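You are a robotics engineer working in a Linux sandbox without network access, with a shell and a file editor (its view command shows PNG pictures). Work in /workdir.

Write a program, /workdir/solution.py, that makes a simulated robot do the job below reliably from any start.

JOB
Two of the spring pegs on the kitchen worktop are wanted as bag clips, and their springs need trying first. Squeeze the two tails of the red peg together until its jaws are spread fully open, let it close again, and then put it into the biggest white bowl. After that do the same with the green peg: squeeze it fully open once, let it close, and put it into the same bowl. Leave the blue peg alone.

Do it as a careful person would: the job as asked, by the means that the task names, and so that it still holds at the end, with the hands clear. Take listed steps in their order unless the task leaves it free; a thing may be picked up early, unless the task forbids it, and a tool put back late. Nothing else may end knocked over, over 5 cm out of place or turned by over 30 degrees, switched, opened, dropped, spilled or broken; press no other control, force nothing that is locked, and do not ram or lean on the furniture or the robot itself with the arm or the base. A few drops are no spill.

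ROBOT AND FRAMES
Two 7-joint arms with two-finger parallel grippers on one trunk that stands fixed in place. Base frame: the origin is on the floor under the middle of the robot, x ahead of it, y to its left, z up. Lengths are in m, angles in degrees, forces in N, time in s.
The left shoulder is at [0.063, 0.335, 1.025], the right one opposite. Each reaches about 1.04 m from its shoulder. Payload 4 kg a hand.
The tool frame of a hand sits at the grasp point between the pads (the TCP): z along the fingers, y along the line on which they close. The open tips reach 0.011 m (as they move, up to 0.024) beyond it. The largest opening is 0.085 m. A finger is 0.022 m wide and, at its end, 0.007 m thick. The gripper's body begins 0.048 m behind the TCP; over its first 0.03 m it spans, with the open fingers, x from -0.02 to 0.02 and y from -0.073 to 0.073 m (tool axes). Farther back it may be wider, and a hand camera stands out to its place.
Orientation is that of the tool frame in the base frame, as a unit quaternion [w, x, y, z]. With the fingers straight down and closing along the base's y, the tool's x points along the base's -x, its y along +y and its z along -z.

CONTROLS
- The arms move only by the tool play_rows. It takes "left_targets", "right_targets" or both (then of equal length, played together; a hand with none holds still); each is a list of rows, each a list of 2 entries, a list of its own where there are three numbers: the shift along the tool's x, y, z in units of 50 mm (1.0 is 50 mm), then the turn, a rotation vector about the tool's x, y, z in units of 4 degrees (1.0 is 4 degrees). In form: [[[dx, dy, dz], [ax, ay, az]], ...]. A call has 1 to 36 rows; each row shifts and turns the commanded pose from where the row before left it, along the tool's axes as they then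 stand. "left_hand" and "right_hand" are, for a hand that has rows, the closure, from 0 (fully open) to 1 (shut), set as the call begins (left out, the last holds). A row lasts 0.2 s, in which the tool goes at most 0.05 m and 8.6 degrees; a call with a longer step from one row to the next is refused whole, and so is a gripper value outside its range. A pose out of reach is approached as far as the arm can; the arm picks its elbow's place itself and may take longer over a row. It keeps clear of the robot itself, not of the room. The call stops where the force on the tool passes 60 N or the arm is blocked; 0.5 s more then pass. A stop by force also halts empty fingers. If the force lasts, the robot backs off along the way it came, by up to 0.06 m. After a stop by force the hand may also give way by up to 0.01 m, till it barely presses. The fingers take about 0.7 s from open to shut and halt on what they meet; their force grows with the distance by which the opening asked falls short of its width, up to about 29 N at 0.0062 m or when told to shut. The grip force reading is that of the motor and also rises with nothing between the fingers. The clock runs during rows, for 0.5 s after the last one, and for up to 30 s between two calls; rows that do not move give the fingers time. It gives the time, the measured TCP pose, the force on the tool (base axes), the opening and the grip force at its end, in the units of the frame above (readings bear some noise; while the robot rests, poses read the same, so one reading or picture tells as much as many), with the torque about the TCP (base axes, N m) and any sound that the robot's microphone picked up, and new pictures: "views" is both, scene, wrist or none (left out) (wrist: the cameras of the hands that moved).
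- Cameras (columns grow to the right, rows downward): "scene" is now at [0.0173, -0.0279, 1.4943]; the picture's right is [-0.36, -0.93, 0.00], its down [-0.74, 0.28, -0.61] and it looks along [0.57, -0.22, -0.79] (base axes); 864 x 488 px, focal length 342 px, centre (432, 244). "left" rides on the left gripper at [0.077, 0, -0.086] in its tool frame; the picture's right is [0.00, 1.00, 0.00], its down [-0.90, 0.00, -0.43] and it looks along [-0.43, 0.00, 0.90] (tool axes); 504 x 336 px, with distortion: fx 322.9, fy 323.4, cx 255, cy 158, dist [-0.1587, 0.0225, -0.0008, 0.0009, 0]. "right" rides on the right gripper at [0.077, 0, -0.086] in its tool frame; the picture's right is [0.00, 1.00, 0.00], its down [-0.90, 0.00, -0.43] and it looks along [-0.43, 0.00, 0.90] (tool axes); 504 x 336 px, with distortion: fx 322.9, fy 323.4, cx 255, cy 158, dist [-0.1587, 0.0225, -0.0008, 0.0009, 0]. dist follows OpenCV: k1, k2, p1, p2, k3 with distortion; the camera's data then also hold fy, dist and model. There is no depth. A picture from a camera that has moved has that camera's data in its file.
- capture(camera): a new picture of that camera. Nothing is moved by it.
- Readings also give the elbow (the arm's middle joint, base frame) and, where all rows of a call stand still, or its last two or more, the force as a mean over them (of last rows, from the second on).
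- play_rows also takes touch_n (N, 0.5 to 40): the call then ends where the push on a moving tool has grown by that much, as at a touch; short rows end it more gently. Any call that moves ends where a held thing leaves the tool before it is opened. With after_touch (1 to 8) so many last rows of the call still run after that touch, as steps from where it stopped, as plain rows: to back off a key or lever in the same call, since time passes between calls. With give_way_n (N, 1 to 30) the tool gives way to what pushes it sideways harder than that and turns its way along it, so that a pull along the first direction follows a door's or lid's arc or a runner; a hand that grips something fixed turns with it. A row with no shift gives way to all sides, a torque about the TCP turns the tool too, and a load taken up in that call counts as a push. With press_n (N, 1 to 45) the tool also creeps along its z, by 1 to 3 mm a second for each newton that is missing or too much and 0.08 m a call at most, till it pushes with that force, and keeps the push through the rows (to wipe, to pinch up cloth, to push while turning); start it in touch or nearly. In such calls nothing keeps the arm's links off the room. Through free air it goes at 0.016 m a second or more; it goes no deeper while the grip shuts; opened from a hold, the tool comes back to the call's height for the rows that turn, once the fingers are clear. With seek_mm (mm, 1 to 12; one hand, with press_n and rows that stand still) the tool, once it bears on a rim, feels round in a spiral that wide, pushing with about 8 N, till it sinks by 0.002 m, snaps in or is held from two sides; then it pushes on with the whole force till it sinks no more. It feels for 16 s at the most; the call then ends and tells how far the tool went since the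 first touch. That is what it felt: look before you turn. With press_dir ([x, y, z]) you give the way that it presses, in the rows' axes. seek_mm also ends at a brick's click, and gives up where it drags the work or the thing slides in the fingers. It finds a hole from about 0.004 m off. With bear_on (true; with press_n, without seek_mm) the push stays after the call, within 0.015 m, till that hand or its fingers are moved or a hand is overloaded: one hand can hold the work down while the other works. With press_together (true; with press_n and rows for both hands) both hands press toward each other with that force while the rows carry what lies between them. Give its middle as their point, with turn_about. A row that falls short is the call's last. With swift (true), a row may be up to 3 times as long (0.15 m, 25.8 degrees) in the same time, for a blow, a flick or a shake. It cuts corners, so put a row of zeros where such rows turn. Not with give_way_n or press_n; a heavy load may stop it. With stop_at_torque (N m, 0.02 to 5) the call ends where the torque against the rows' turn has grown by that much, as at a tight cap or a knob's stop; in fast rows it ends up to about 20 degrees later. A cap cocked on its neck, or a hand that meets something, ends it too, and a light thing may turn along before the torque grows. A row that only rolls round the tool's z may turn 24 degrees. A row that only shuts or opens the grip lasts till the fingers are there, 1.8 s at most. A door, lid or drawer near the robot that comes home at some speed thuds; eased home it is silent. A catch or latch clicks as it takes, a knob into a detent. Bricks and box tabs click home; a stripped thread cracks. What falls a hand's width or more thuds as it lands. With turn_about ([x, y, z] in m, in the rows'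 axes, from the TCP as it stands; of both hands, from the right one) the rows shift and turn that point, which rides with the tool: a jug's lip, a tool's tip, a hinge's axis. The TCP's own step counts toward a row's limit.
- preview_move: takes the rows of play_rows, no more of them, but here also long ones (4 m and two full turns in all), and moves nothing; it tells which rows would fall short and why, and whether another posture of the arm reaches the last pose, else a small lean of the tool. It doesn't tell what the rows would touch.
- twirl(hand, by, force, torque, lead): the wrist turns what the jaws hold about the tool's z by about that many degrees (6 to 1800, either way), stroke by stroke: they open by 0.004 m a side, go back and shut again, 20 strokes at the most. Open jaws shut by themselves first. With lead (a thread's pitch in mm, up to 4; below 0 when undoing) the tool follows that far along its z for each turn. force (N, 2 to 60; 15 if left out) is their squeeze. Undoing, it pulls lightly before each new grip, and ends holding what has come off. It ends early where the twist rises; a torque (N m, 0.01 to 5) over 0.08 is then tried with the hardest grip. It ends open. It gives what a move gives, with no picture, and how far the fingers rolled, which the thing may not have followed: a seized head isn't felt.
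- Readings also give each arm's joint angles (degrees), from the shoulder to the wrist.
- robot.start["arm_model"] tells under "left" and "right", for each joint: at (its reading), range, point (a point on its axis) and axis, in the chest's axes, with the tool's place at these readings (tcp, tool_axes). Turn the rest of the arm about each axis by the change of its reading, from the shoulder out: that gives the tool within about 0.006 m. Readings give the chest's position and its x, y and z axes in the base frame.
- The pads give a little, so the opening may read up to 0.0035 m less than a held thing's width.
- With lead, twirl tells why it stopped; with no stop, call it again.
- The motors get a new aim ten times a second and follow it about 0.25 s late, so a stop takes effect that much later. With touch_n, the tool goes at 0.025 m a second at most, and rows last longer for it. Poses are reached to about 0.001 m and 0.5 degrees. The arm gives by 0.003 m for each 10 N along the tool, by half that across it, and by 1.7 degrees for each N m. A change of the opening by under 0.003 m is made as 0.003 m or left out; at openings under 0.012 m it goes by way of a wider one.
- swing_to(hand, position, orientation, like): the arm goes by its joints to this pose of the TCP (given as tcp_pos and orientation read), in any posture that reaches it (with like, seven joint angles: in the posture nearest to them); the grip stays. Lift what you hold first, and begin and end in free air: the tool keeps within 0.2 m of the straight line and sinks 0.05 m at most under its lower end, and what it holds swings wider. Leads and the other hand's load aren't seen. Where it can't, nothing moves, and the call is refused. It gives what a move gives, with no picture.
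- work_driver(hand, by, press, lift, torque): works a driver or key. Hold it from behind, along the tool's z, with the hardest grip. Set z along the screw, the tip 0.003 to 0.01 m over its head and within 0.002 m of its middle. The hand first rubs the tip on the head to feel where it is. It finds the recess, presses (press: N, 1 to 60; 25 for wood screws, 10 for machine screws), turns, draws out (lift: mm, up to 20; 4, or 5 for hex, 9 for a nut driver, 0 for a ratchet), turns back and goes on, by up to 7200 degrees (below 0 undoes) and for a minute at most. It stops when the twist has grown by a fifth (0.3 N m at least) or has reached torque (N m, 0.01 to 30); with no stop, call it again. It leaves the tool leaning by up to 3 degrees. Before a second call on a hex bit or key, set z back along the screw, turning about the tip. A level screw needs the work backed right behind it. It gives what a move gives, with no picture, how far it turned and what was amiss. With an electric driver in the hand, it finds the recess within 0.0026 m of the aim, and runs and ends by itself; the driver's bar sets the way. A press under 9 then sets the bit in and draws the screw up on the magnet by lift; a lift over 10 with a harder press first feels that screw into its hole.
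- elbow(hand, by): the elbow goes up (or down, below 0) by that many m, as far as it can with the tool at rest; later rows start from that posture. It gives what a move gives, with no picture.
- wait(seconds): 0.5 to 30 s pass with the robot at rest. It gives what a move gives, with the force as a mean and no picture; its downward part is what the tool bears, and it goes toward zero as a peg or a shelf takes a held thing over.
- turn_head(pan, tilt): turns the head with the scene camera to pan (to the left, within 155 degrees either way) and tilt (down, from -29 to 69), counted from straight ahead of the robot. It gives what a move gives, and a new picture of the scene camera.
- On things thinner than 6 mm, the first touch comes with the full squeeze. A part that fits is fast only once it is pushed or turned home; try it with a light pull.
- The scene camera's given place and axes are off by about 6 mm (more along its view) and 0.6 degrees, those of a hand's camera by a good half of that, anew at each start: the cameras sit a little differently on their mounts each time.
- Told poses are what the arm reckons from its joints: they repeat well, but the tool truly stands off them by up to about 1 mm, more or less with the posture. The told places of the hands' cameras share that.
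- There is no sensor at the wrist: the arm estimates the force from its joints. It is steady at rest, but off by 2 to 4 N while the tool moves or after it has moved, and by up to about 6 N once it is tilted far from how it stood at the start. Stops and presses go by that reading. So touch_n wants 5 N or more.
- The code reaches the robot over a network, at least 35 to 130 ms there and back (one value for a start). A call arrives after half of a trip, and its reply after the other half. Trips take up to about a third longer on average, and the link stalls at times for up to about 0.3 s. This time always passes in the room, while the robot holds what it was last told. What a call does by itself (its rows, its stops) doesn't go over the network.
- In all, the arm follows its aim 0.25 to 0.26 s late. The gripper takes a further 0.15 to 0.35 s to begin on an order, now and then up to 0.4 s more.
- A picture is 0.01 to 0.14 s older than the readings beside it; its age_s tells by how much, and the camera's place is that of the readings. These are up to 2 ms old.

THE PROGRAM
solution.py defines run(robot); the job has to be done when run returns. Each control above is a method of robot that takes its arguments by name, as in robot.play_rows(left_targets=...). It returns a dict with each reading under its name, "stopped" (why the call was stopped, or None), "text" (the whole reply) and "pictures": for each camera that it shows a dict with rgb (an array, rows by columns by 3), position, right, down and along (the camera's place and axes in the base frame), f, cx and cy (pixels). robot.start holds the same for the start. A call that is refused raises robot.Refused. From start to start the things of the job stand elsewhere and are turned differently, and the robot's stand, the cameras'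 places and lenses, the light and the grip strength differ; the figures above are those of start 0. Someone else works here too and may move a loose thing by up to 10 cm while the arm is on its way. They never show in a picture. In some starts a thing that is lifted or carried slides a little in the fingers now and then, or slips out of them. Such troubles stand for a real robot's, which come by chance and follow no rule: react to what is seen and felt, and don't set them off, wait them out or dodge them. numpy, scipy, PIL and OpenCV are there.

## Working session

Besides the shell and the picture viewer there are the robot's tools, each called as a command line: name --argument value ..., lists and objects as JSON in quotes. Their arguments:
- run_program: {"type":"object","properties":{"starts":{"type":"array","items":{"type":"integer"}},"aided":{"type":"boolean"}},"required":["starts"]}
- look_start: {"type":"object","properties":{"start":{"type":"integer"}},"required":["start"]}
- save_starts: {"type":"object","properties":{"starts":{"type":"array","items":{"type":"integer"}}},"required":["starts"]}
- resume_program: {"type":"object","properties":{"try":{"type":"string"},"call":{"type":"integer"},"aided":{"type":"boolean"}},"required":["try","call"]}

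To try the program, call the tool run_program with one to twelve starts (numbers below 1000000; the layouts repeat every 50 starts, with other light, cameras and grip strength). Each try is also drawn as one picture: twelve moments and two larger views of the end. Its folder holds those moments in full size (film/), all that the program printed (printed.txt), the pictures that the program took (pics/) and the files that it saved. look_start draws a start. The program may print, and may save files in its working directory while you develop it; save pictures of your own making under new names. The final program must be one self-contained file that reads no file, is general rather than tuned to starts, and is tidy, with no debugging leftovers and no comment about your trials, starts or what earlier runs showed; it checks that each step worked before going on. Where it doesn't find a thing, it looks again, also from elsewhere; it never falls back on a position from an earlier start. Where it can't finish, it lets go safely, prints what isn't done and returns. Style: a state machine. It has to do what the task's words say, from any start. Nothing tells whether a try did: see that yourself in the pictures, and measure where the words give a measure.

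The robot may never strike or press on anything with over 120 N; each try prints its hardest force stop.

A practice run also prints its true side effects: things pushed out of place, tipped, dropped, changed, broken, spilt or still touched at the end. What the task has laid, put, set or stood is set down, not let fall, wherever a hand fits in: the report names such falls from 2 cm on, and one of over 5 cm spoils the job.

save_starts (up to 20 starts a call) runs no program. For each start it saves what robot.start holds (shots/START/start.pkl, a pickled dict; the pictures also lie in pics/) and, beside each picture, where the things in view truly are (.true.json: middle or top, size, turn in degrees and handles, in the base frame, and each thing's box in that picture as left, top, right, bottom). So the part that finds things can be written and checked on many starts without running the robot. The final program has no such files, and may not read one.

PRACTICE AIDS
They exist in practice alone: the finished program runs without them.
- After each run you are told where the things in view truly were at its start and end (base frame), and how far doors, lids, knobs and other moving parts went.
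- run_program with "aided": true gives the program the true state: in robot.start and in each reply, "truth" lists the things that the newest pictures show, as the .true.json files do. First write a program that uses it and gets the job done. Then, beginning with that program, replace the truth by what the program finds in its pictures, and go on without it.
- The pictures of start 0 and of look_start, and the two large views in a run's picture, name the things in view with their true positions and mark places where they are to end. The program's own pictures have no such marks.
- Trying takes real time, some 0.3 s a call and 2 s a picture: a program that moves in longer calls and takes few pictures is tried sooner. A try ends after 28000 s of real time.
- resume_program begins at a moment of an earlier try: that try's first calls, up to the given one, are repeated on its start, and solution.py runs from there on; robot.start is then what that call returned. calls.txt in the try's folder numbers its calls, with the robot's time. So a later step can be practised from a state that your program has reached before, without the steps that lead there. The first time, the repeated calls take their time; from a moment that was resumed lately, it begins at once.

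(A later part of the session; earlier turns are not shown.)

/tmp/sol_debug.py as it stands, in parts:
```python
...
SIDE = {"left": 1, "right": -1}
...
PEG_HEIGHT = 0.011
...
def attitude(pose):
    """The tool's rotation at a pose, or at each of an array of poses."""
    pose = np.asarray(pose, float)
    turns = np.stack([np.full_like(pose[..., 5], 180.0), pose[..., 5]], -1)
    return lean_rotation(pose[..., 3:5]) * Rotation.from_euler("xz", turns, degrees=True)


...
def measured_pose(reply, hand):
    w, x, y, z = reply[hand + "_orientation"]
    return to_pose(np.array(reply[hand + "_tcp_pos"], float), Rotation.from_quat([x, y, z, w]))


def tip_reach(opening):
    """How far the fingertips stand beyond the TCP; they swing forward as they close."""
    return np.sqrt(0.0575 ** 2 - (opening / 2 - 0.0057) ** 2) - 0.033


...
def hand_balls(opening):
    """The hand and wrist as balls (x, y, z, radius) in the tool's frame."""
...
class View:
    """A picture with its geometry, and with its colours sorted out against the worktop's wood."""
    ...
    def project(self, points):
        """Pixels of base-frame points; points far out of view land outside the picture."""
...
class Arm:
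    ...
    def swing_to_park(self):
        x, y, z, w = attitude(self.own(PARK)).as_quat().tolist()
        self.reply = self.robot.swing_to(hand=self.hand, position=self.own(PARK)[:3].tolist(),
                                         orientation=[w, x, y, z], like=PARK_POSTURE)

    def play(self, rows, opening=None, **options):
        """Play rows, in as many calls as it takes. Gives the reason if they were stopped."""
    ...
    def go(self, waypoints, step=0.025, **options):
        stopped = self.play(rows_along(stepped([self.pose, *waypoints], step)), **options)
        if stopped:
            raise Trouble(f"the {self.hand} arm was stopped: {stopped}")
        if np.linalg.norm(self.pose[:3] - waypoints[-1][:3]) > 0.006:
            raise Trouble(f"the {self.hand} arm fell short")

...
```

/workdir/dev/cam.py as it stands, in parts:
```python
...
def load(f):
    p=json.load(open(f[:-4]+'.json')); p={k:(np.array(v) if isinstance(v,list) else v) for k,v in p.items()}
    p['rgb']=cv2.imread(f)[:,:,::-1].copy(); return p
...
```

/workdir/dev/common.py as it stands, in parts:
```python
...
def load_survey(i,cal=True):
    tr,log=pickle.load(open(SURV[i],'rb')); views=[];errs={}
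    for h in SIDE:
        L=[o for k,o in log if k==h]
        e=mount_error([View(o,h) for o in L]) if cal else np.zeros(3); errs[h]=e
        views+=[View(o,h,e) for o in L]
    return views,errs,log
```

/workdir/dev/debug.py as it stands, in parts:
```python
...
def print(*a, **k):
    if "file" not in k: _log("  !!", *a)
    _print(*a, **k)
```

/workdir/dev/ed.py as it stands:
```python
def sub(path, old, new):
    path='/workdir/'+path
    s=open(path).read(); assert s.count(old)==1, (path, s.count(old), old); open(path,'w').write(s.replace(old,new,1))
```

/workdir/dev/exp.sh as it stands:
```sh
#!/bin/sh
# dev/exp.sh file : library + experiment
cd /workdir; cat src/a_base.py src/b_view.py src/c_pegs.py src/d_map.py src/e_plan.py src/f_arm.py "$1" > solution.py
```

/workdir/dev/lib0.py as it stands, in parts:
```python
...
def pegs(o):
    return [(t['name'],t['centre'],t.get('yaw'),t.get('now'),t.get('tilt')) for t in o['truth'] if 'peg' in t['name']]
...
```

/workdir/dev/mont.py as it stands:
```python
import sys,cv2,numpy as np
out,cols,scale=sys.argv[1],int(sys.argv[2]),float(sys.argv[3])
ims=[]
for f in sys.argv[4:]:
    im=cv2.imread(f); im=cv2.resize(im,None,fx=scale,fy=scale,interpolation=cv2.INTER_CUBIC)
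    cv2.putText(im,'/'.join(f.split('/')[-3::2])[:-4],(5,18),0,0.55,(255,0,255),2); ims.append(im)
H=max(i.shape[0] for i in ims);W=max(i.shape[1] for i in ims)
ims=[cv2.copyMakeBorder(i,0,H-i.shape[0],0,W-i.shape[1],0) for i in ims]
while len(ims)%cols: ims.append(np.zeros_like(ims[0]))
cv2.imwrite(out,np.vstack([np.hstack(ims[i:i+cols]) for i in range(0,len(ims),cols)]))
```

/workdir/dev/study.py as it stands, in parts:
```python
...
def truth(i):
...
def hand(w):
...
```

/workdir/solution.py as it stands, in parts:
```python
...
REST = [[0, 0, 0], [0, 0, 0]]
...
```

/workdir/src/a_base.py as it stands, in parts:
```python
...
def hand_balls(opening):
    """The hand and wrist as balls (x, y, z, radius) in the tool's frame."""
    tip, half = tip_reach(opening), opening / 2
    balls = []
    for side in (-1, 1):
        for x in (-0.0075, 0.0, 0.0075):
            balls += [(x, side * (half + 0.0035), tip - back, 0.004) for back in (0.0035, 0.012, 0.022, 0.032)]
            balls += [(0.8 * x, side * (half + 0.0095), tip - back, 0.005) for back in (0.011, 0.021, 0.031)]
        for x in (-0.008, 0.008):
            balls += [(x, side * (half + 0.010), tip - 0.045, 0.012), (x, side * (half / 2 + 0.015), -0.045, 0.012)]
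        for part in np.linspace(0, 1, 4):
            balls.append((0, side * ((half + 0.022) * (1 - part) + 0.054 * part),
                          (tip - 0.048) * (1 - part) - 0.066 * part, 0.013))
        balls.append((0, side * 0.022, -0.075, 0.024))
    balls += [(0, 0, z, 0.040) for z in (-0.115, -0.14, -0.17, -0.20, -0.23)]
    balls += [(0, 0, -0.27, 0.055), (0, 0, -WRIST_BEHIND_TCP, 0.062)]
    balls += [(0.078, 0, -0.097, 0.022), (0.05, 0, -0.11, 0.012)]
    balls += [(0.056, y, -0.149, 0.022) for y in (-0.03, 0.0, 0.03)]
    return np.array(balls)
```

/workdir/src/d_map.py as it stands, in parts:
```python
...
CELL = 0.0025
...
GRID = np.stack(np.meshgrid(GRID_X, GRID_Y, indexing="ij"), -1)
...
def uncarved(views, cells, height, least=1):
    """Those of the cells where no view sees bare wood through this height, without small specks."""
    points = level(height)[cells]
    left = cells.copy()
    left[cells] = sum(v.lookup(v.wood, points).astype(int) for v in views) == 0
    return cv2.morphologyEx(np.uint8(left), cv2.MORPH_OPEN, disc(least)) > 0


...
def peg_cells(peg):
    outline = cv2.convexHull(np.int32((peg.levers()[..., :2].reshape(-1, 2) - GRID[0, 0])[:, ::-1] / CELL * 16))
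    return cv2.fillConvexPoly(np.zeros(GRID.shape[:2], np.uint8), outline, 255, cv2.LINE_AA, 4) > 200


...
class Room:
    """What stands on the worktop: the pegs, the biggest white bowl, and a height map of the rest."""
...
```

```bash
cd /workdir && python3 dev/mont.py /tmp/m.png 3 1.0 runs/022_start18/sur6.png runs/022_start19/sur14.png runs/022_start19/sur16.png runs/022_start57/sur5.png runs/022_start57/sur14.png
```

```text
(no output)
```

View /tmp/m.png

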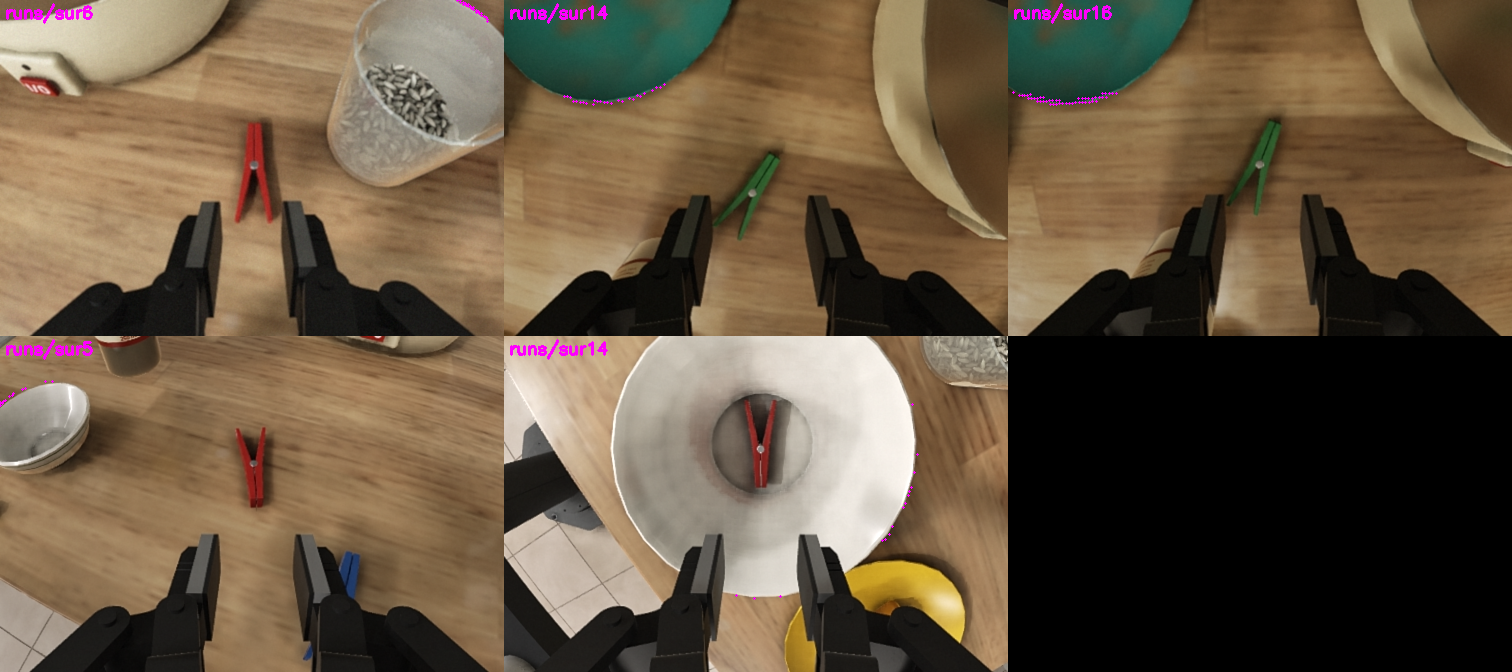

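```bash
cd /workdir && cat dev/common.py; cat dev/t13.py; cat dev/t8.py; python3 - <<'E'
import json,glob
for f in glob.glob('/workdir/shots/18/**/*scene*.true.json',recursive=True):
    j=json.load(open(f))
    for t in (j if isinstance(j,list) else j.get('things',j)):
        if 'bowl' in str(t): print(t)
E
```

```text
import glob,pickle,sys,time
for f in sorted(glob.glob('/workdir/src/*.py')): exec(compile(open(f).read(),f,'exec'))
sys.path.insert(0,'/workdir/dev')
import study
SURV={int(f.split('start')[1].split('/')[0]):f for f in sorted(glob.glob('/workdir/runs/*/survey.pkl'))}
def load_survey(i,cal=True):
    tr,log=pickle.load(open(SURV[i],'rb')); views=[];errs={}
    for h in SIDE:
        L=[o for k,o in log if k==h]
        e=mount_error([View(o,h) for o in L]) if cal else np.zeros(3); errs[h]=e
        views+=[View(o,h,e) for o in L]
    return views,errs,log
exec(open('/workdir/dev/common.py').read())
for i in sorted(SURV):
    views,errs,log=load_survey(i); tr=study.truth(i); t=time.time(); o=[]
    for c in('red','green','blue'):
        p=find_peg(views,c); o.append(f"{c} {'-' if p is None else '%.1f %.1fmm %s'%(p.fit,p.shift_from(Peg(*tr[c]))*1e3,p.on_back*'BACK')}")
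    print(i,o,round(time.time()-t,1))
exec(open('/workdir/dev/common.py').read())
def true_room(i):
    tr=study.truth(i); R=Room.__new__(Room); o=tr['off']
    R.pegs={c:Peg(*tr[c]) for c in ('red','green','blue')}; R.bowl=Rim(tr['bowl'],.086,.07)
    t2=dict(tr); t2['bowl']=np.array([9,9.])
    for c in R.pegs: t2[c]=(np.array([9,9.]),0)
    R.heights=study.hmap(t2,GRID[...,0],GRID[...,1]); R.worktop=GRID[...,0]>.48+o[0]
    return R
if __name__=='__main__':
  for i in map(int,sys.argv[1:]):
    R=true_room(i)
    for c in('red','green'):
        t=time.time(); ob=R.obstacles(c); out=[]
        for name,G in(('sq',SQUEEZE_GRIPS),('bw',BOWL_GRIPS),('fe',FETCH_GRIPS)):
            M=sorted(sum((moves_to(ob,h,R.pegs[c],G) for h in SIDE),[]),key=lambda m:-m.worth)
            if M:
                m=M[0];g=m.grip; out.append(f'{name} {m.hand[0]} cl{m.clearance*1e3:.0f} a{g.along*1e3:.0f} t{g.twist:.0f} p{g.pitch} r{g.roll} o{g.opening*1e3:.0f} s{m.slant}')
            else: out.append(name+' -')
        print(i,c,' | '.join(out),round(time.time()-t,1))
{'name': 'noodle bowl', 'centre': [0.622, -0.157, 0.946], 'size': [0.17, 0.162, 0.071], 'yaw': -9.0, 'tilt': 0, 'foot_top_z': [0.91, 0.981], 'box': [389, 246, 440, 289]}
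```

```bash
cd /workdir && cat > dev/e6.py <<'E'

import pickle
def run(robot):
    arms={h:Arm(robot,h) for h in SIDE}
    for a in arms.values(): a.swing_to_park()
    a=arms['right']
    robot.turn_head(pan=0,tilt=35)
    out=[]
    for pose in ((0.50,0.08,1.25,0,70,90),(0.50,0.08,1.25,0,70,0),(0.50,0.08,1.25,0,70,45)):
        try:
            a.go([np.array(pose,float)],step=0.04,opening=0.024)
            a.play([REST],views='scene'); out.append(a.reply)
        except Exception as e: print(e)
    pickle.dump(out,open('hand.pkl','wb'))
E
cp solution.py /tmp/sol_debug.py; dev/exp.sh dev/e6.py
```

```text
(no output)
```

run_program --starts '[18]' --aided true

```text
start 18: the program ran to its end; ended at 28 s after 9 calls; force stops 0; side effects: none; picture: runs/023_start18/film.png
truly, at the start (base frame, m): first peg lever middle [0.808, -0.097, 0.915], turned to -0.0 degrees (shut 0.0, open 24.0); clothes peg middle [0.808, -0.108, 0.915], turned -170.0 degrees; noodle bowl middle [0.622, -0.157, 0.946], turned -9.0 degrees; fifth peg lever middle [0.576, 0.128, 0.915], turned to -0.0 degrees (shut 0.0, open 24.0); clothes peg middle [0.569, 0.136, 0.915], turned 51.0 degrees; clothes peg middle [0.589, 0.014, 0.915], turned 180.0 degrees; fourth peg lever middle [0.591, 0.025, 0.915], turned to -0.0 degrees (shut 0.0, open 24.0); dipping dish middle [0.63, 0.25, 0.927], turned 180.0 degrees
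truly, at the end (base frame, m): first peg lever middle [0.808, -0.097, 0.915], turned to -0.0 degrees (shut 0.0, open 24.0); clothes peg middle [0.808, -0.108, 0.915], turned -170.0 degrees; noodle bowl middle [0.622, -0.157, 0.946], turned -9.0 degrees; fifth peg lever middle [0.576, 0.128, 0.915], turned to -0.0 degrees (shut 0.0, open 24.0); clothes peg middle [0.569, 0.136, 0.915], turned 51.0 degrees; dipping sauce bottle lid middle [0.75, 0.25, 1.073], turned -90.0 degrees; fourth peg lever middle [0.591, 0.025, 0.915], turned to -0.0 degrees (shut 0.0, open 24.0); clothes peg middle [0.589, 0.014, 0.915], turned 180.0 degrees; dish sponge middle [0.595, 0.4, 0.925]; dipping dish middle [0.63, 0.25, 0.927], turned 180.0 degrees; green scouring sponge middle [0.595, 0.58, 0.922]; dipping sauce bottle middle [0.75, 0.25, 0.994], turned -90.0 degrees; steamer switch middle [0.827, 0.04, 0.945], slid to -0.0 (shut 0.0, open 0.002)
truly, parts that move: first peg lever turns from 0 (shut) to 24 (open) degrees: -0 at the start, -0 to -0 on the way, -0 at the end; fifth peg lever turns from 0 (shut) to 24 (open) degrees: -0 at the start, -0 to -0 on the way, -0 at the end; fourth peg lever turns from 0 (shut) to 24 (open) degrees: -0 at the start, -0 to -0 on the way, -0 at the end; steamer switch slides from 0 (shut) to 2 (open) mm: -0 at the start, -0 to -0 on the way, -0 at the end
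```

```bash
cd /workdir && cp /tmp/sol_debug.py solution.py; cat runs/023_start18/printed.txt; cat > dev/t14.py <<'E'
exec(open('/workdir/dev/common.py').read())
outs=[]
for r in pickle.load(open('/workdir/runs/023_start18/hand.pkl','rb')):
    v=View(r,'scene'); pose=measured_pose(r,'right'); S=4
    B=hand_balls(round(r['right_width'],3)); C=pose[:3]+attitude(pose).apply(B[:,:3])
    px=v.project(C); d=(C-v.position)@v.axes[2]
    im=cv2.resize(v.rgb[...,::-1],None,fx=S,fy=S,interpolation=cv2.INTER_CUBIC); m=np.zeros(im.shape[:2],np.uint8)
    for p,dd,b in zip(px,d,B): cv2.circle(m,tuple(np.int32((p+.5)*S)),int(b[3]/dd*v.focal[0]*S),255,-1)
    im=np.uint8(255*(im/255.)**0.6)
    cv2.drawContours(im,cv2.findContours(m,cv2.RETR_LIST,cv2.CHAIN_APPROX_NONE)[0],-1,(255,0,255),1)
    c=np.int32(px[-8]*S); outs.append(im[max(c[1]-330,0):c[1]+270,c[0]-620:c[0]+480])
H=min(o.shape[0] for o in outs)
cv2.imwrite('/tmp/m.png',np.vstack([o[:H] for o in outs]))
E
python3 dev/t14.py
```

```text
(no output)
```

View /tmp/m.png

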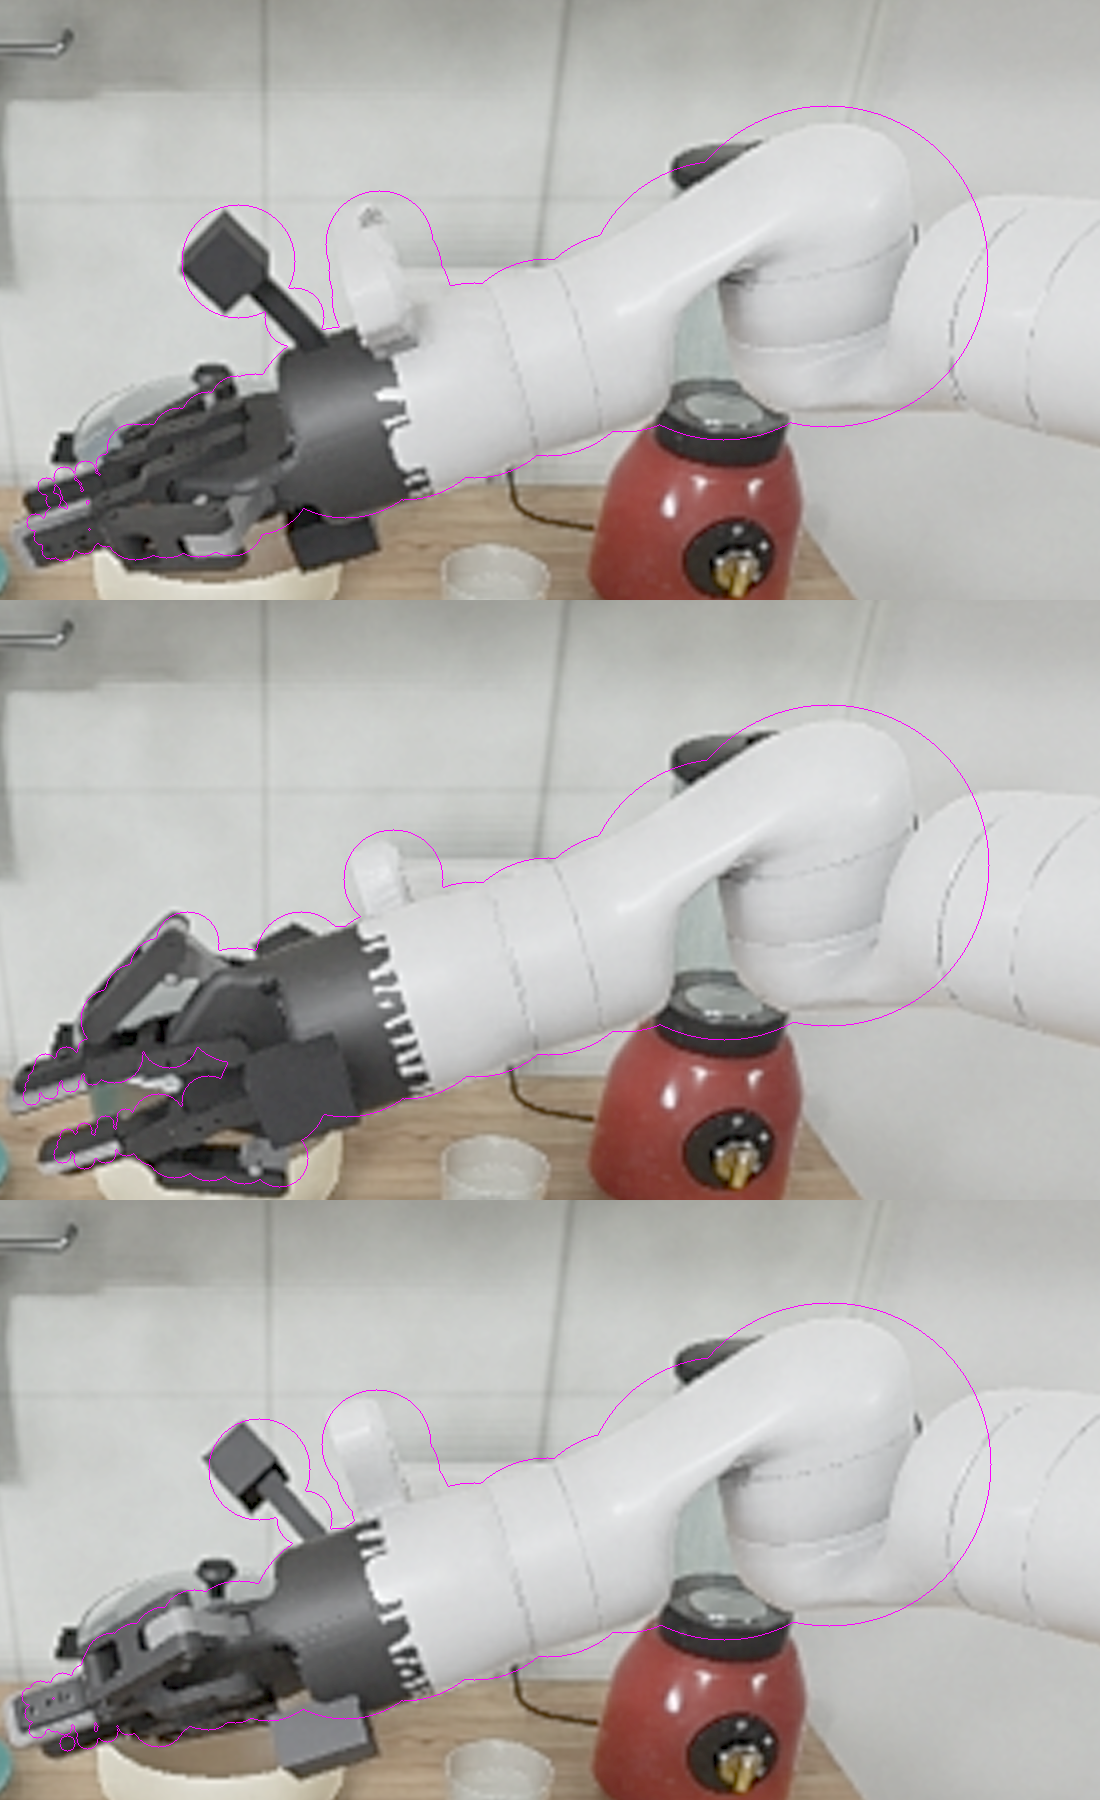

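```bash
cd /workdir && cat > dev/t14.py <<'E'
exec(open('/workdir/dev/common.py').read())
outs=[]
bx=list(map(float,sys.argv[1:7])); sh=np.array(list(map(float,sys.argv[7:9])))
for r in pickle.load(open('/workdir/runs/023_start18/hand.pkl','rb')):
    v=View(r,'scene'); pose=measured_pose(r,'right'); S=8
    im=cv2.resize(v.rgb[...,::-1],None,fx=S,fy=S,interpolation=cv2.INTER_CUBIC); im=np.uint8(255*(im/255.)**0.55)
    def P(p): return np.int32((v.project(pose[:3]+attitude(pose).apply(p))+.5+sh)*S)
    def box(b,col):
        cs=np.array(list(itertools.product(b[0:2],b[2:4],b[4:6]))); q=P(cs)
        for i in range(8):
            for j in (1,2,4):
                if not i&j: cv2.line(im,tuple(q[i]),tuple(q[i|j]),col,1)
    box(bx,(255,0,255)); w=r['right_width']/2; t=tip_reach(2*w)
    for s in(-1,1): box([-.011,.011,s*w,s*(w+.007),t,t-.0375],(0,255,0))
    for z in(-0.1,-0.14,-0.2):
        a=np.linspace(0,2*np.pi,40); cv2.polylines(im,[P(np.c_[.0385*np.cos(a),.0385*np.sin(a),0*a+z])],True,(0,255,255),1)
    c=P(np.array([0,0,-.09])); outs.append(im[max(c[1]-270,0):c[1]+310,c[0]-580:c[0]+480])
cv2.imwrite('/tmp/m.png',np.vstack(outs))
E
python3 dev/t14.py -0.063 -0.037 -0.015 0.015 -0.10 -0.13 -3.5 1.2
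```

```text
(no output)
```

View /tmp/m.png

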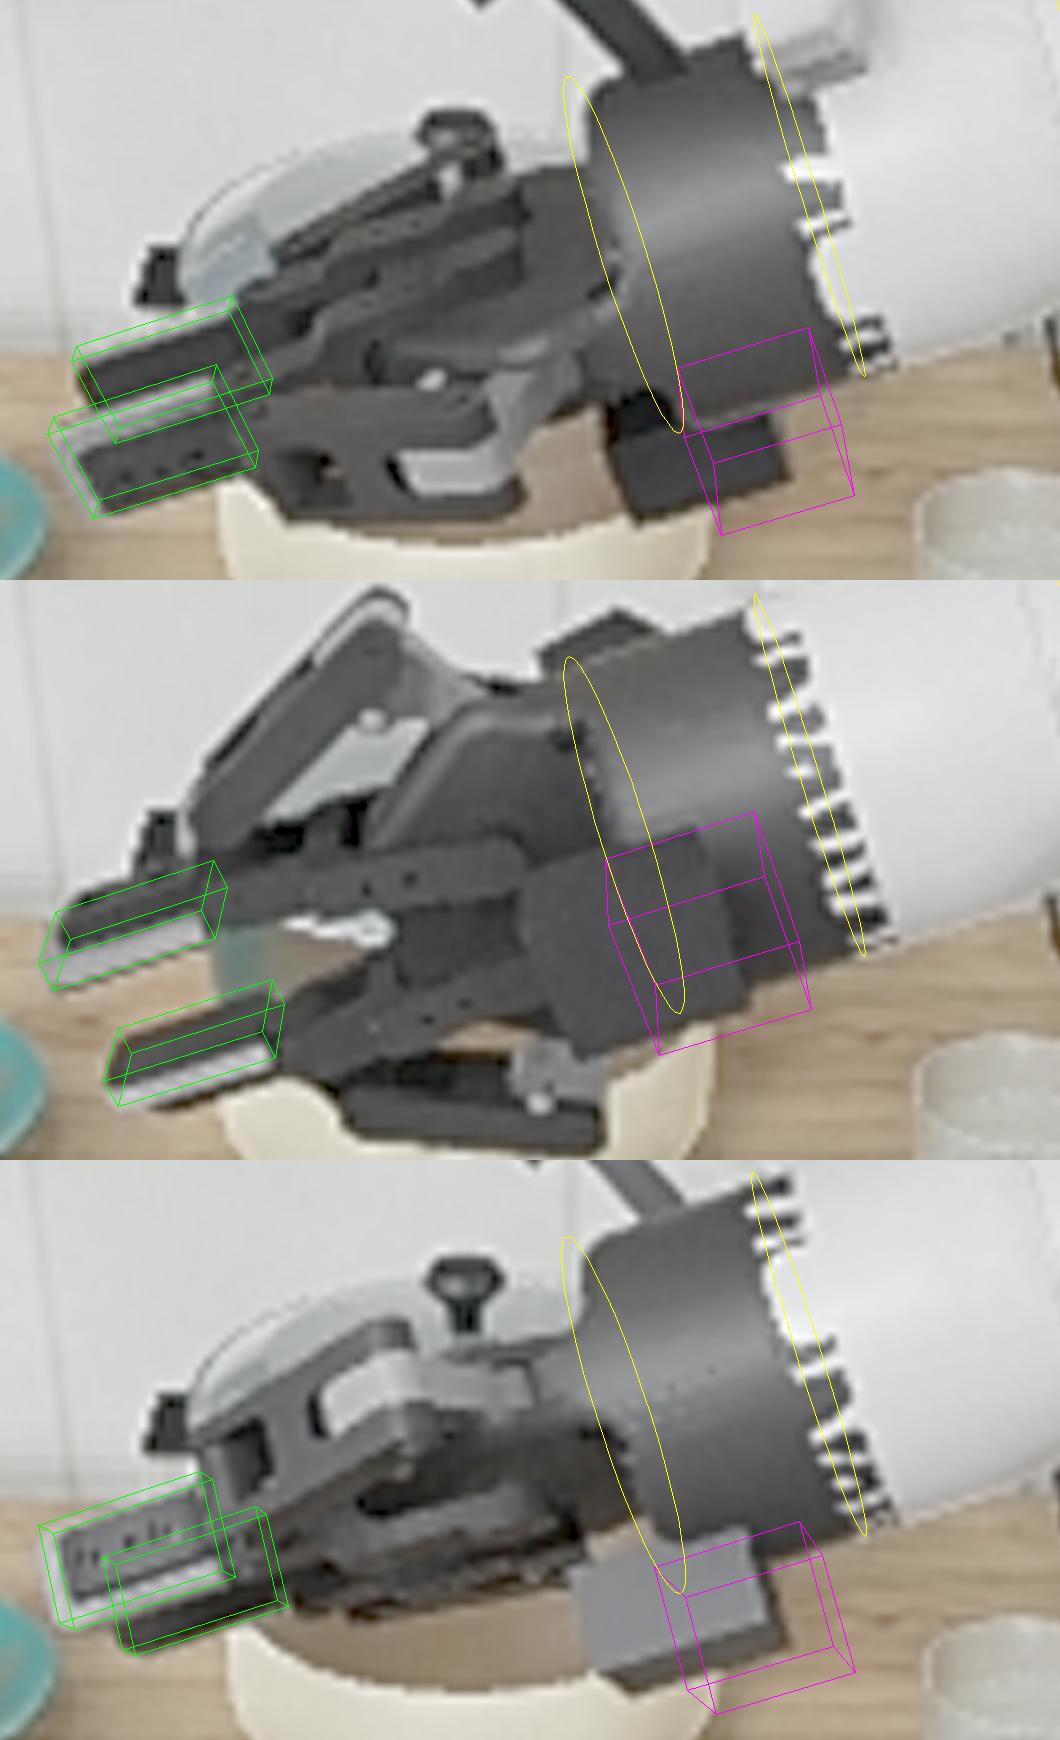

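```bash
cd /workdir && python3 dev/t14.py -0.056 -0.032 -0.0175 0.0175 -0.082 -0.117 -3.5 1.2 && python3 -c "
import cv2; im=cv2.imread('/tmp/m.png'); import numpy as np
cv2.imwrite('/tmp/m.png',np.hstack([im[i*580+180:(i+1)*580,460:900] for i in range(3)]))"
```

```text
(no output)
```

View /tmp/m.png

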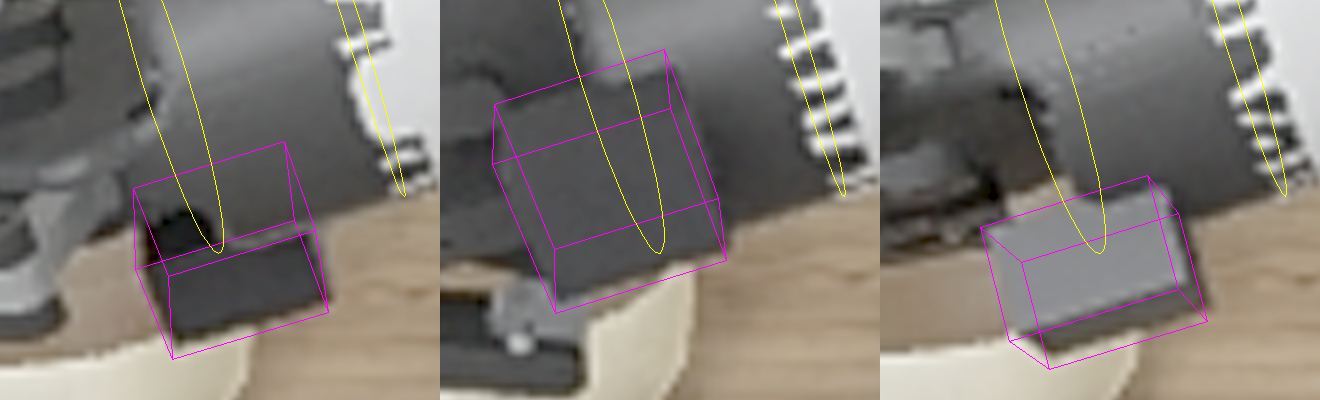

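```bash
cd /workdir && nproc; (for i in $(seq 0 19); do echo $i; done | xargs -P 4 -n 5 python3 dev/t8.py | sort -n > /tmp/before.txt); python3 - <<'E'
exec(open('/workdir/dev/ed.py').read())
sub('src/a_base.py','''    balls += [(0.056, y, -0.149, 0.022) for y in (-0.03, 0.0, 0.03)]
''','''    balls += [(0.056, y, -0.149, 0.022) for y in (-0.03, 0.0, 0.03)]
    balls += [(-0.046, y, z, 0.013) for y in (-0.008, 0.008) for z in (-0.091, -0.110)]
''')
E
(for i in $(seq 0 19); do echo $i; done | xargs -P 4 -n 5 python3 dev/t8.py | sort -n > /tmp/after.txt); diff <(sed 's/ [0-9.]*$//' /tmp/before.txt) <(sed 's/ [0-9.]*$//' /tmp/after.txt) | grep '^[<>]'
```

```text
2
< 2 green sq l cl20 a32 t-180 p15 r0 o34 s1.0 | bw l cl19 a-11 t-180 p30 r6 o28 s1.0 | fe l cl19 a-11 t-170 p30 r0 o27 s1.0
> 2 green sq l cl20 a32 t-180 p15 r0 o34 s0.5 | bw l cl19 a-11 t-180 p30 r6 o28 s0.5 | fe l cl19 a-11 t-170 p30 r0 o27 s1.0
< 5 red sq - | bw - | fe r cl-10 a-20 t-160 p40 r0 o31 s0.5
> 5 red sq - | bw - | fe r cl-10 a-11 t-160 p40 r-6 o35 s1.0
< 11 green sq l cl23 a32 t0 p0 r0 o34 s1.0 | bw l cl28 a-11 t0 p-5 r0 o27 s1.0 | fe l cl27 a-11 t0 p-10 r0 o23 s1.0
> 11 green sq l cl23 a32 t0 p0 r0 o34 s1.0 | bw l cl23 a-11 t0 p-15 r0 o27 s1.0 | fe l cl32 a-11 t-10 p-20 r0 o26 s1.0
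< 15 green sq l cl0 a32 t-180 p25 r0 o34 s1.0 | bw - | fe l cl21 a4 t90 p-20 r0 o74 s1.0
> 15 green sq l cl0 a32 t-180 p25 r0 o34 s1.0 | bw - | fe r cl22 a4 t-90 p50 r0 o74 s1.0
< 16 red sq l cl-6 a32 t0 p35 r6 o34 s1.0 | bw l cl14 a-11 t0 p40 r0 o27 s1.0 | fe l cl19 a4 t90 p40 r0 o74 s1.0
> 16 red sq l cl-6 a32 t0 p35 r6 o34 s1.0 | bw l cl14 a-11 t0 p40 r0 o27 s1.0 | fe l cl21 a-20 t0 p40 r0 o21 s1.0
< 18 red sq r cl26 a32 t-180 p15 r0 o34 s1.0 | bw l cl8 a-11 t-180 p45 r0 o29 s1.0 | fe l cl12 a-11 t170 p40 r0 o27 s1.0
< 19 green sq l cl2 a32 t-180 p0 r6 o34 s1.0 | bw l cl4 a-11 t-180 p10 r0 o27 s1.0 | fe l cl17 a-11 t-150 p10 r0 o38 s0.5
> 18 red sq r cl20 a32 t-180 p15 r0 o34 s1.0 | bw r cl9 a-11 t-180 p35 r-6 o29 s1.0 | fe r cl10 a-11 t160 p20 r0 o32 s1.0
> 19 green sq l cl-9 a32 t-180 p0 r6 o34 s1.0 | bw l cl-4 a-11 t-180 p10 r0 o27 s0.5 | fe l cl17 a-11 t-150 p10 r0 o38 s0.5
```

```bash
cd /workdir && python3 dev/brief.py runs/022_start19; sed -n 1,80p dev/study.py; ls runs/*/survey.pkl | tr '\n' ' '
```

```text
=== runs/022_start19 
[14s SURVEY] 
 put_aside l a4 t-90 p10 r0 cl19.7 @0.64,0.03,9 d1 b#2(0.90,1.6) g62.0 aside l a4 t-90 p10 r0 cl29.2 @0.62,0.09,120 d1 
 squeeze l a32 t-180 p0 r0 cl34.4 @0.62,0.09,120 d1 b#6(0.91,1.2) SQ(9.9,21.4,v0.87) 
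 put_in_bowl l a-11 t-180 p10 r0 cl33.7 @0.62,0.09,120 d1 b#10(0.90,1.3) g14.0 down l a-11 t-180 p10 r0 cl9.0 d0 
 put_aside l a-11 t-150 p10 r0 cl15.6 @0.78,0.20,160 LOOK(True,26) 
[136s SURVEY] 
 put_aside l a-11 t-160 p10 r0 cl12.4 @0.77,0.19,159 LOOK(True,49) d1 b#17(0.81,1.7) g14.0 aside l a-11 t-180 p10 r0 cl34.0 @0.62,0.09,160 d72!LEFT 
 roll_over l a4 t90 p0 r0 cl27.3 @0.59,0.09,-170 BACK d0 b#21(0.96,1.1) g62.9 aside l a4 t90 p60 r0 cl16.0 @0.61,0.10,-80 d0 
 squeeze r a32 t-180 p0 r0 cl34.4 @0.62,0.09,-89 d0 b#25(0.90,0.5) SQ(9.7,22.5,v0.88) 
 put_in_bowl r a-11 t-180 p10 r0 cl33.7 @0.62,0.09,-90 d1 b#29(0.88,0.5) g14.4 down r a-11 t-180 p10 r0 cl10.0 d8!
import numpy as np, json, pickle
from scipy import ndimage as ndi
from scipy.spatial.transform import Rotation as Rot
def truth(i):
    T=json.load(open(f'/workdir/shots/{i}/pics/000_scene.true.json'))['things']
    lv={t['name']:t for t in T if 'lever' in t['name']}; cp=[t for t in T if t['name']=='clothes peg']
    out={}
    for n,c in (('first','red'),('fifth','green'),('fourth','blue')):
        pv=np.array(lv[n+' peg lever']['pivot'][:2]); b=min(cp,key=lambda t:np.linalg.norm(np.array(t['centre'][:2])-pv))
        out[c]=(pv,b['yaw'])
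    out['off']=np.round(out['blue'][0]-[0.542,-0.03],2)
    out['bowl']=np.array([t for t in T if t['name']=='noodle bowl'][0]['centre'][:2])
    return out
def hmap(tr,X,Y,skip=None):
    H=np.zeros_like(X);o=tr['off']
    def cyl(c,r,h,off=True):
        c=np.array(c)+(o if off else 0);m=np.hypot(X-c[0],Y-c[1])<r;H[m]=np.maximum(H[m],h)
    cyl((.89,-.01),.11,.175);cyl((.89,-.01),.08,.2);cyl((.89,-.01),.02,.22)
    for s in(-1,1):
        for dx in(-.012,.012): cyl((.89+dx,-.01+s*.115),.017,.155)
    cyl((.785,-.01),.012,.05)
    cyl((.8,-.23),.042,.085);cyl((.7,.2),.027,.125);cyl((.7,.2),.018,.171);cyl((.58,.2),.042,.033)
    cyl((.89,-.43),.09,.4);cyl((.9,.25),.08,.02);cyl((.78,.39),.058,.055);cyl((.63,-.43),.085,.03)
    H[(abs(X-.545-o[0])<.03)&(abs(Y-.35-o[1])<.046)]=.03
    cyl(tr['bowl'],.085,.071,False)
    for c in('red','green','blue'):
        if c==skip: continue
        p,y=tr[c];u=np.array([np.cos(np.radians(y)),np.sin(np.radians(y))])
        a=(X-p[0])*u[0]+(Y-p[1])*u[1];b=-(X-p[0])*u[1]+(Y-p[1])*u[0]
        m=(a>-.028)&(a<.035)&(abs(b)<np.interp(a,[-.028,0,.035],[.004,.006,.011]));H[m]=np.maximum(H[m],.011)
    return H
def tip(w): return 0.011+np.sqrt(0.0575**2-(w/2-0.0057)**2)-0.044
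def hand(w):
    t=tip(w);S=[]
    for s in(-1,1):
        for x in(-.0075,0,.0075):
            for z in(.0035,.012,.022,.032): S.append((x,s*(w/2+.0035),t-z,.004))
            for z in(.011,.022,.032): S.append((x*.8,s*(w/2+.01),t-z,.005))
        for x in(-.009,.009):
            S.append((x,s*(w/2+.01),t-.045,.011))
            S.append((x,s*(w/4+.015),-.045,.012))
        for f in np.linspace(0,1,4): S.append((0,s*((w/2+.022)*(1-f)+.054*f),(t-.046)*(1-f)-.066*f,.013))
        S.append((0,s*.022,-.075,.024))
    for z in(-.115,-.14,-.17,-.2,-.23): S.append((0,0,z,.04))
    S+=[(0,0,-.27,.055),(0,0,-.31,.062),(.078,0,-.097,.021),(.05,0,-.11,.012)]
    for y in(-.03,0,.03): S.append((.056,y,-.149,.022))
    return np.array(S)
if __name__=='__main__':
  res=.003;xs=np.arange(.3,1.1,res);ys=np.arange(-.5,.55,res);zs=np.arange(0,.4,res);X,Y=np.meshgrid(xs,ys,indexing='ij')
  for i in range(20):
    tr=truth(i)
    for c in('red','green'):
        H=hmap(tr,X,Y,c);D=ndi.distance_transform_edt(~(zs[None,None]<H[...,None])).astype(np.float32)*res-res/2
        p,yaw=tr[c];u=np.array([np.cos(np.radians(yaw)),np.sin(np.radians(yaw)),0]);best={}
        for kind,along,mis,w in [('tail',.033,0,.034),('jaw',-.01,0,.026)]+[('turn',-.002,m,.04) for m in(-20,20)]+[('turn',0,m,.058) for m in(-40,40)]+[('len',.003,m,.08) for m in(80,90,100)]:
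          S=hand(w)
          for flip in(0,180):
            for pitch in range(-60,61,5):
              for roll in((-10,-5,0,5,10) if w<.05 else (0,)):
                R=Rot.from_euler('z',yaw+mis+flip,degrees=True)*Rot.from_euler('x',roll,degrees=True)*Rot.from_euler('y',-pitch,degrees=True)*Rot.from_euler('x',180,degrees=True)
                R=R.as_matrix();cpt=np.array([-np.sign(pitch)*min(.011,abs(pitch)/30*.011),0,tip(w)])
                pos=np.r_[p,0]+u*along-R@cpt
                cor=np.array([[x,s*(w/2+.007),tip(w)] for x in(-.011,.011) for s in(-1,1)])@R.T
                pos[2]=.0015-cor[:,2].min()
                P=S[:,:3]@R.T+pos
                if (P[:,2]-S[:,3])[S[:,3]>.01].min()<.004: continue
                wr=pos-R[:,2]*.3095
                for h,sy in(('L',.332),('R',-.332)):
                    d=np.linalg.norm(wr-[.06,sy,.115])
                    if d>.728: continue
                    cl=min((ndi.map_coordinates(D,((P-R[:,2]*b-[xs[0],ys[0],0])/res).T,order=0,mode='nearest')-S[:,3]).min() for b in(0,.015,.03,.06))
                    sc=min(cl,.02)-abs(pitch)*1e-4-abs(roll)*3e-4-abs(mis)*1e-5
                    if kind not in best or sc>best[kind][0]: best[kind]=(sc,f'{h} cl{cl*1000:.0f} m{mis} p{pitch} r{roll}')
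        print(i,c,' | '.join(f'{k}: {v[1]}' for k,v in best.items()),flush=True)
runs/006_start5/survey.pkl runs/006_start7/survey.pkl runs/007_start1/survey.pkl runs/007_start15/survey.pkl runs/007_start16/survey.pkl runs/007_start19/survey.pkl runs/007_start4/survey.pkl runs/007_start6/survey.pkl runs/008_start0/survey.pkl runs/008_start1/survey.pkl runs/008_start10/survey.pkl runs/008_start12/survey.pkl runs/008_start15/survey.pkl runs/008_start19/survey.pkl runs/008_start5/survey.pkl runs/008_start7/survey.pkl 
```

```bash
cd /workdir && cat > dev/t15.py <<'E'
exec(open('/workdir/dev/common.py').read())
out=[]
for i in (19,5,7):
    views,errs,log=load_survey(i); R=Room(views); tr=study.truth(i)
    a=uncarved(views,R.worktop,PEG_HEIGHT); b=uncarved(views,R.worktop,0.022)
    im=np.uint8(np.dstack([(R.heights>0)*255,(b&~a)*255,(R.heights>0.04)*255]))
    for c,p in R.pegs.items(): im[peg_cells(p)]=255
    im=cv2.resize(im,None,fx=2,fy=2,interpolation=cv2.INTER_NEAREST)
    c=(np.array([.9,.25])+tr['off']-GRID[0,0])/CELL*2; cv2.circle(im,(int(c[1]),int(c[0])),int(.08/CELL*2),(0,255,255),1)
    out.append(im[::-1,::-1][:500])
cv2.imwrite('/tmp/m.png',np.vstack(out))
E
python3 dev/t15.py
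```

```text
(no output)
```

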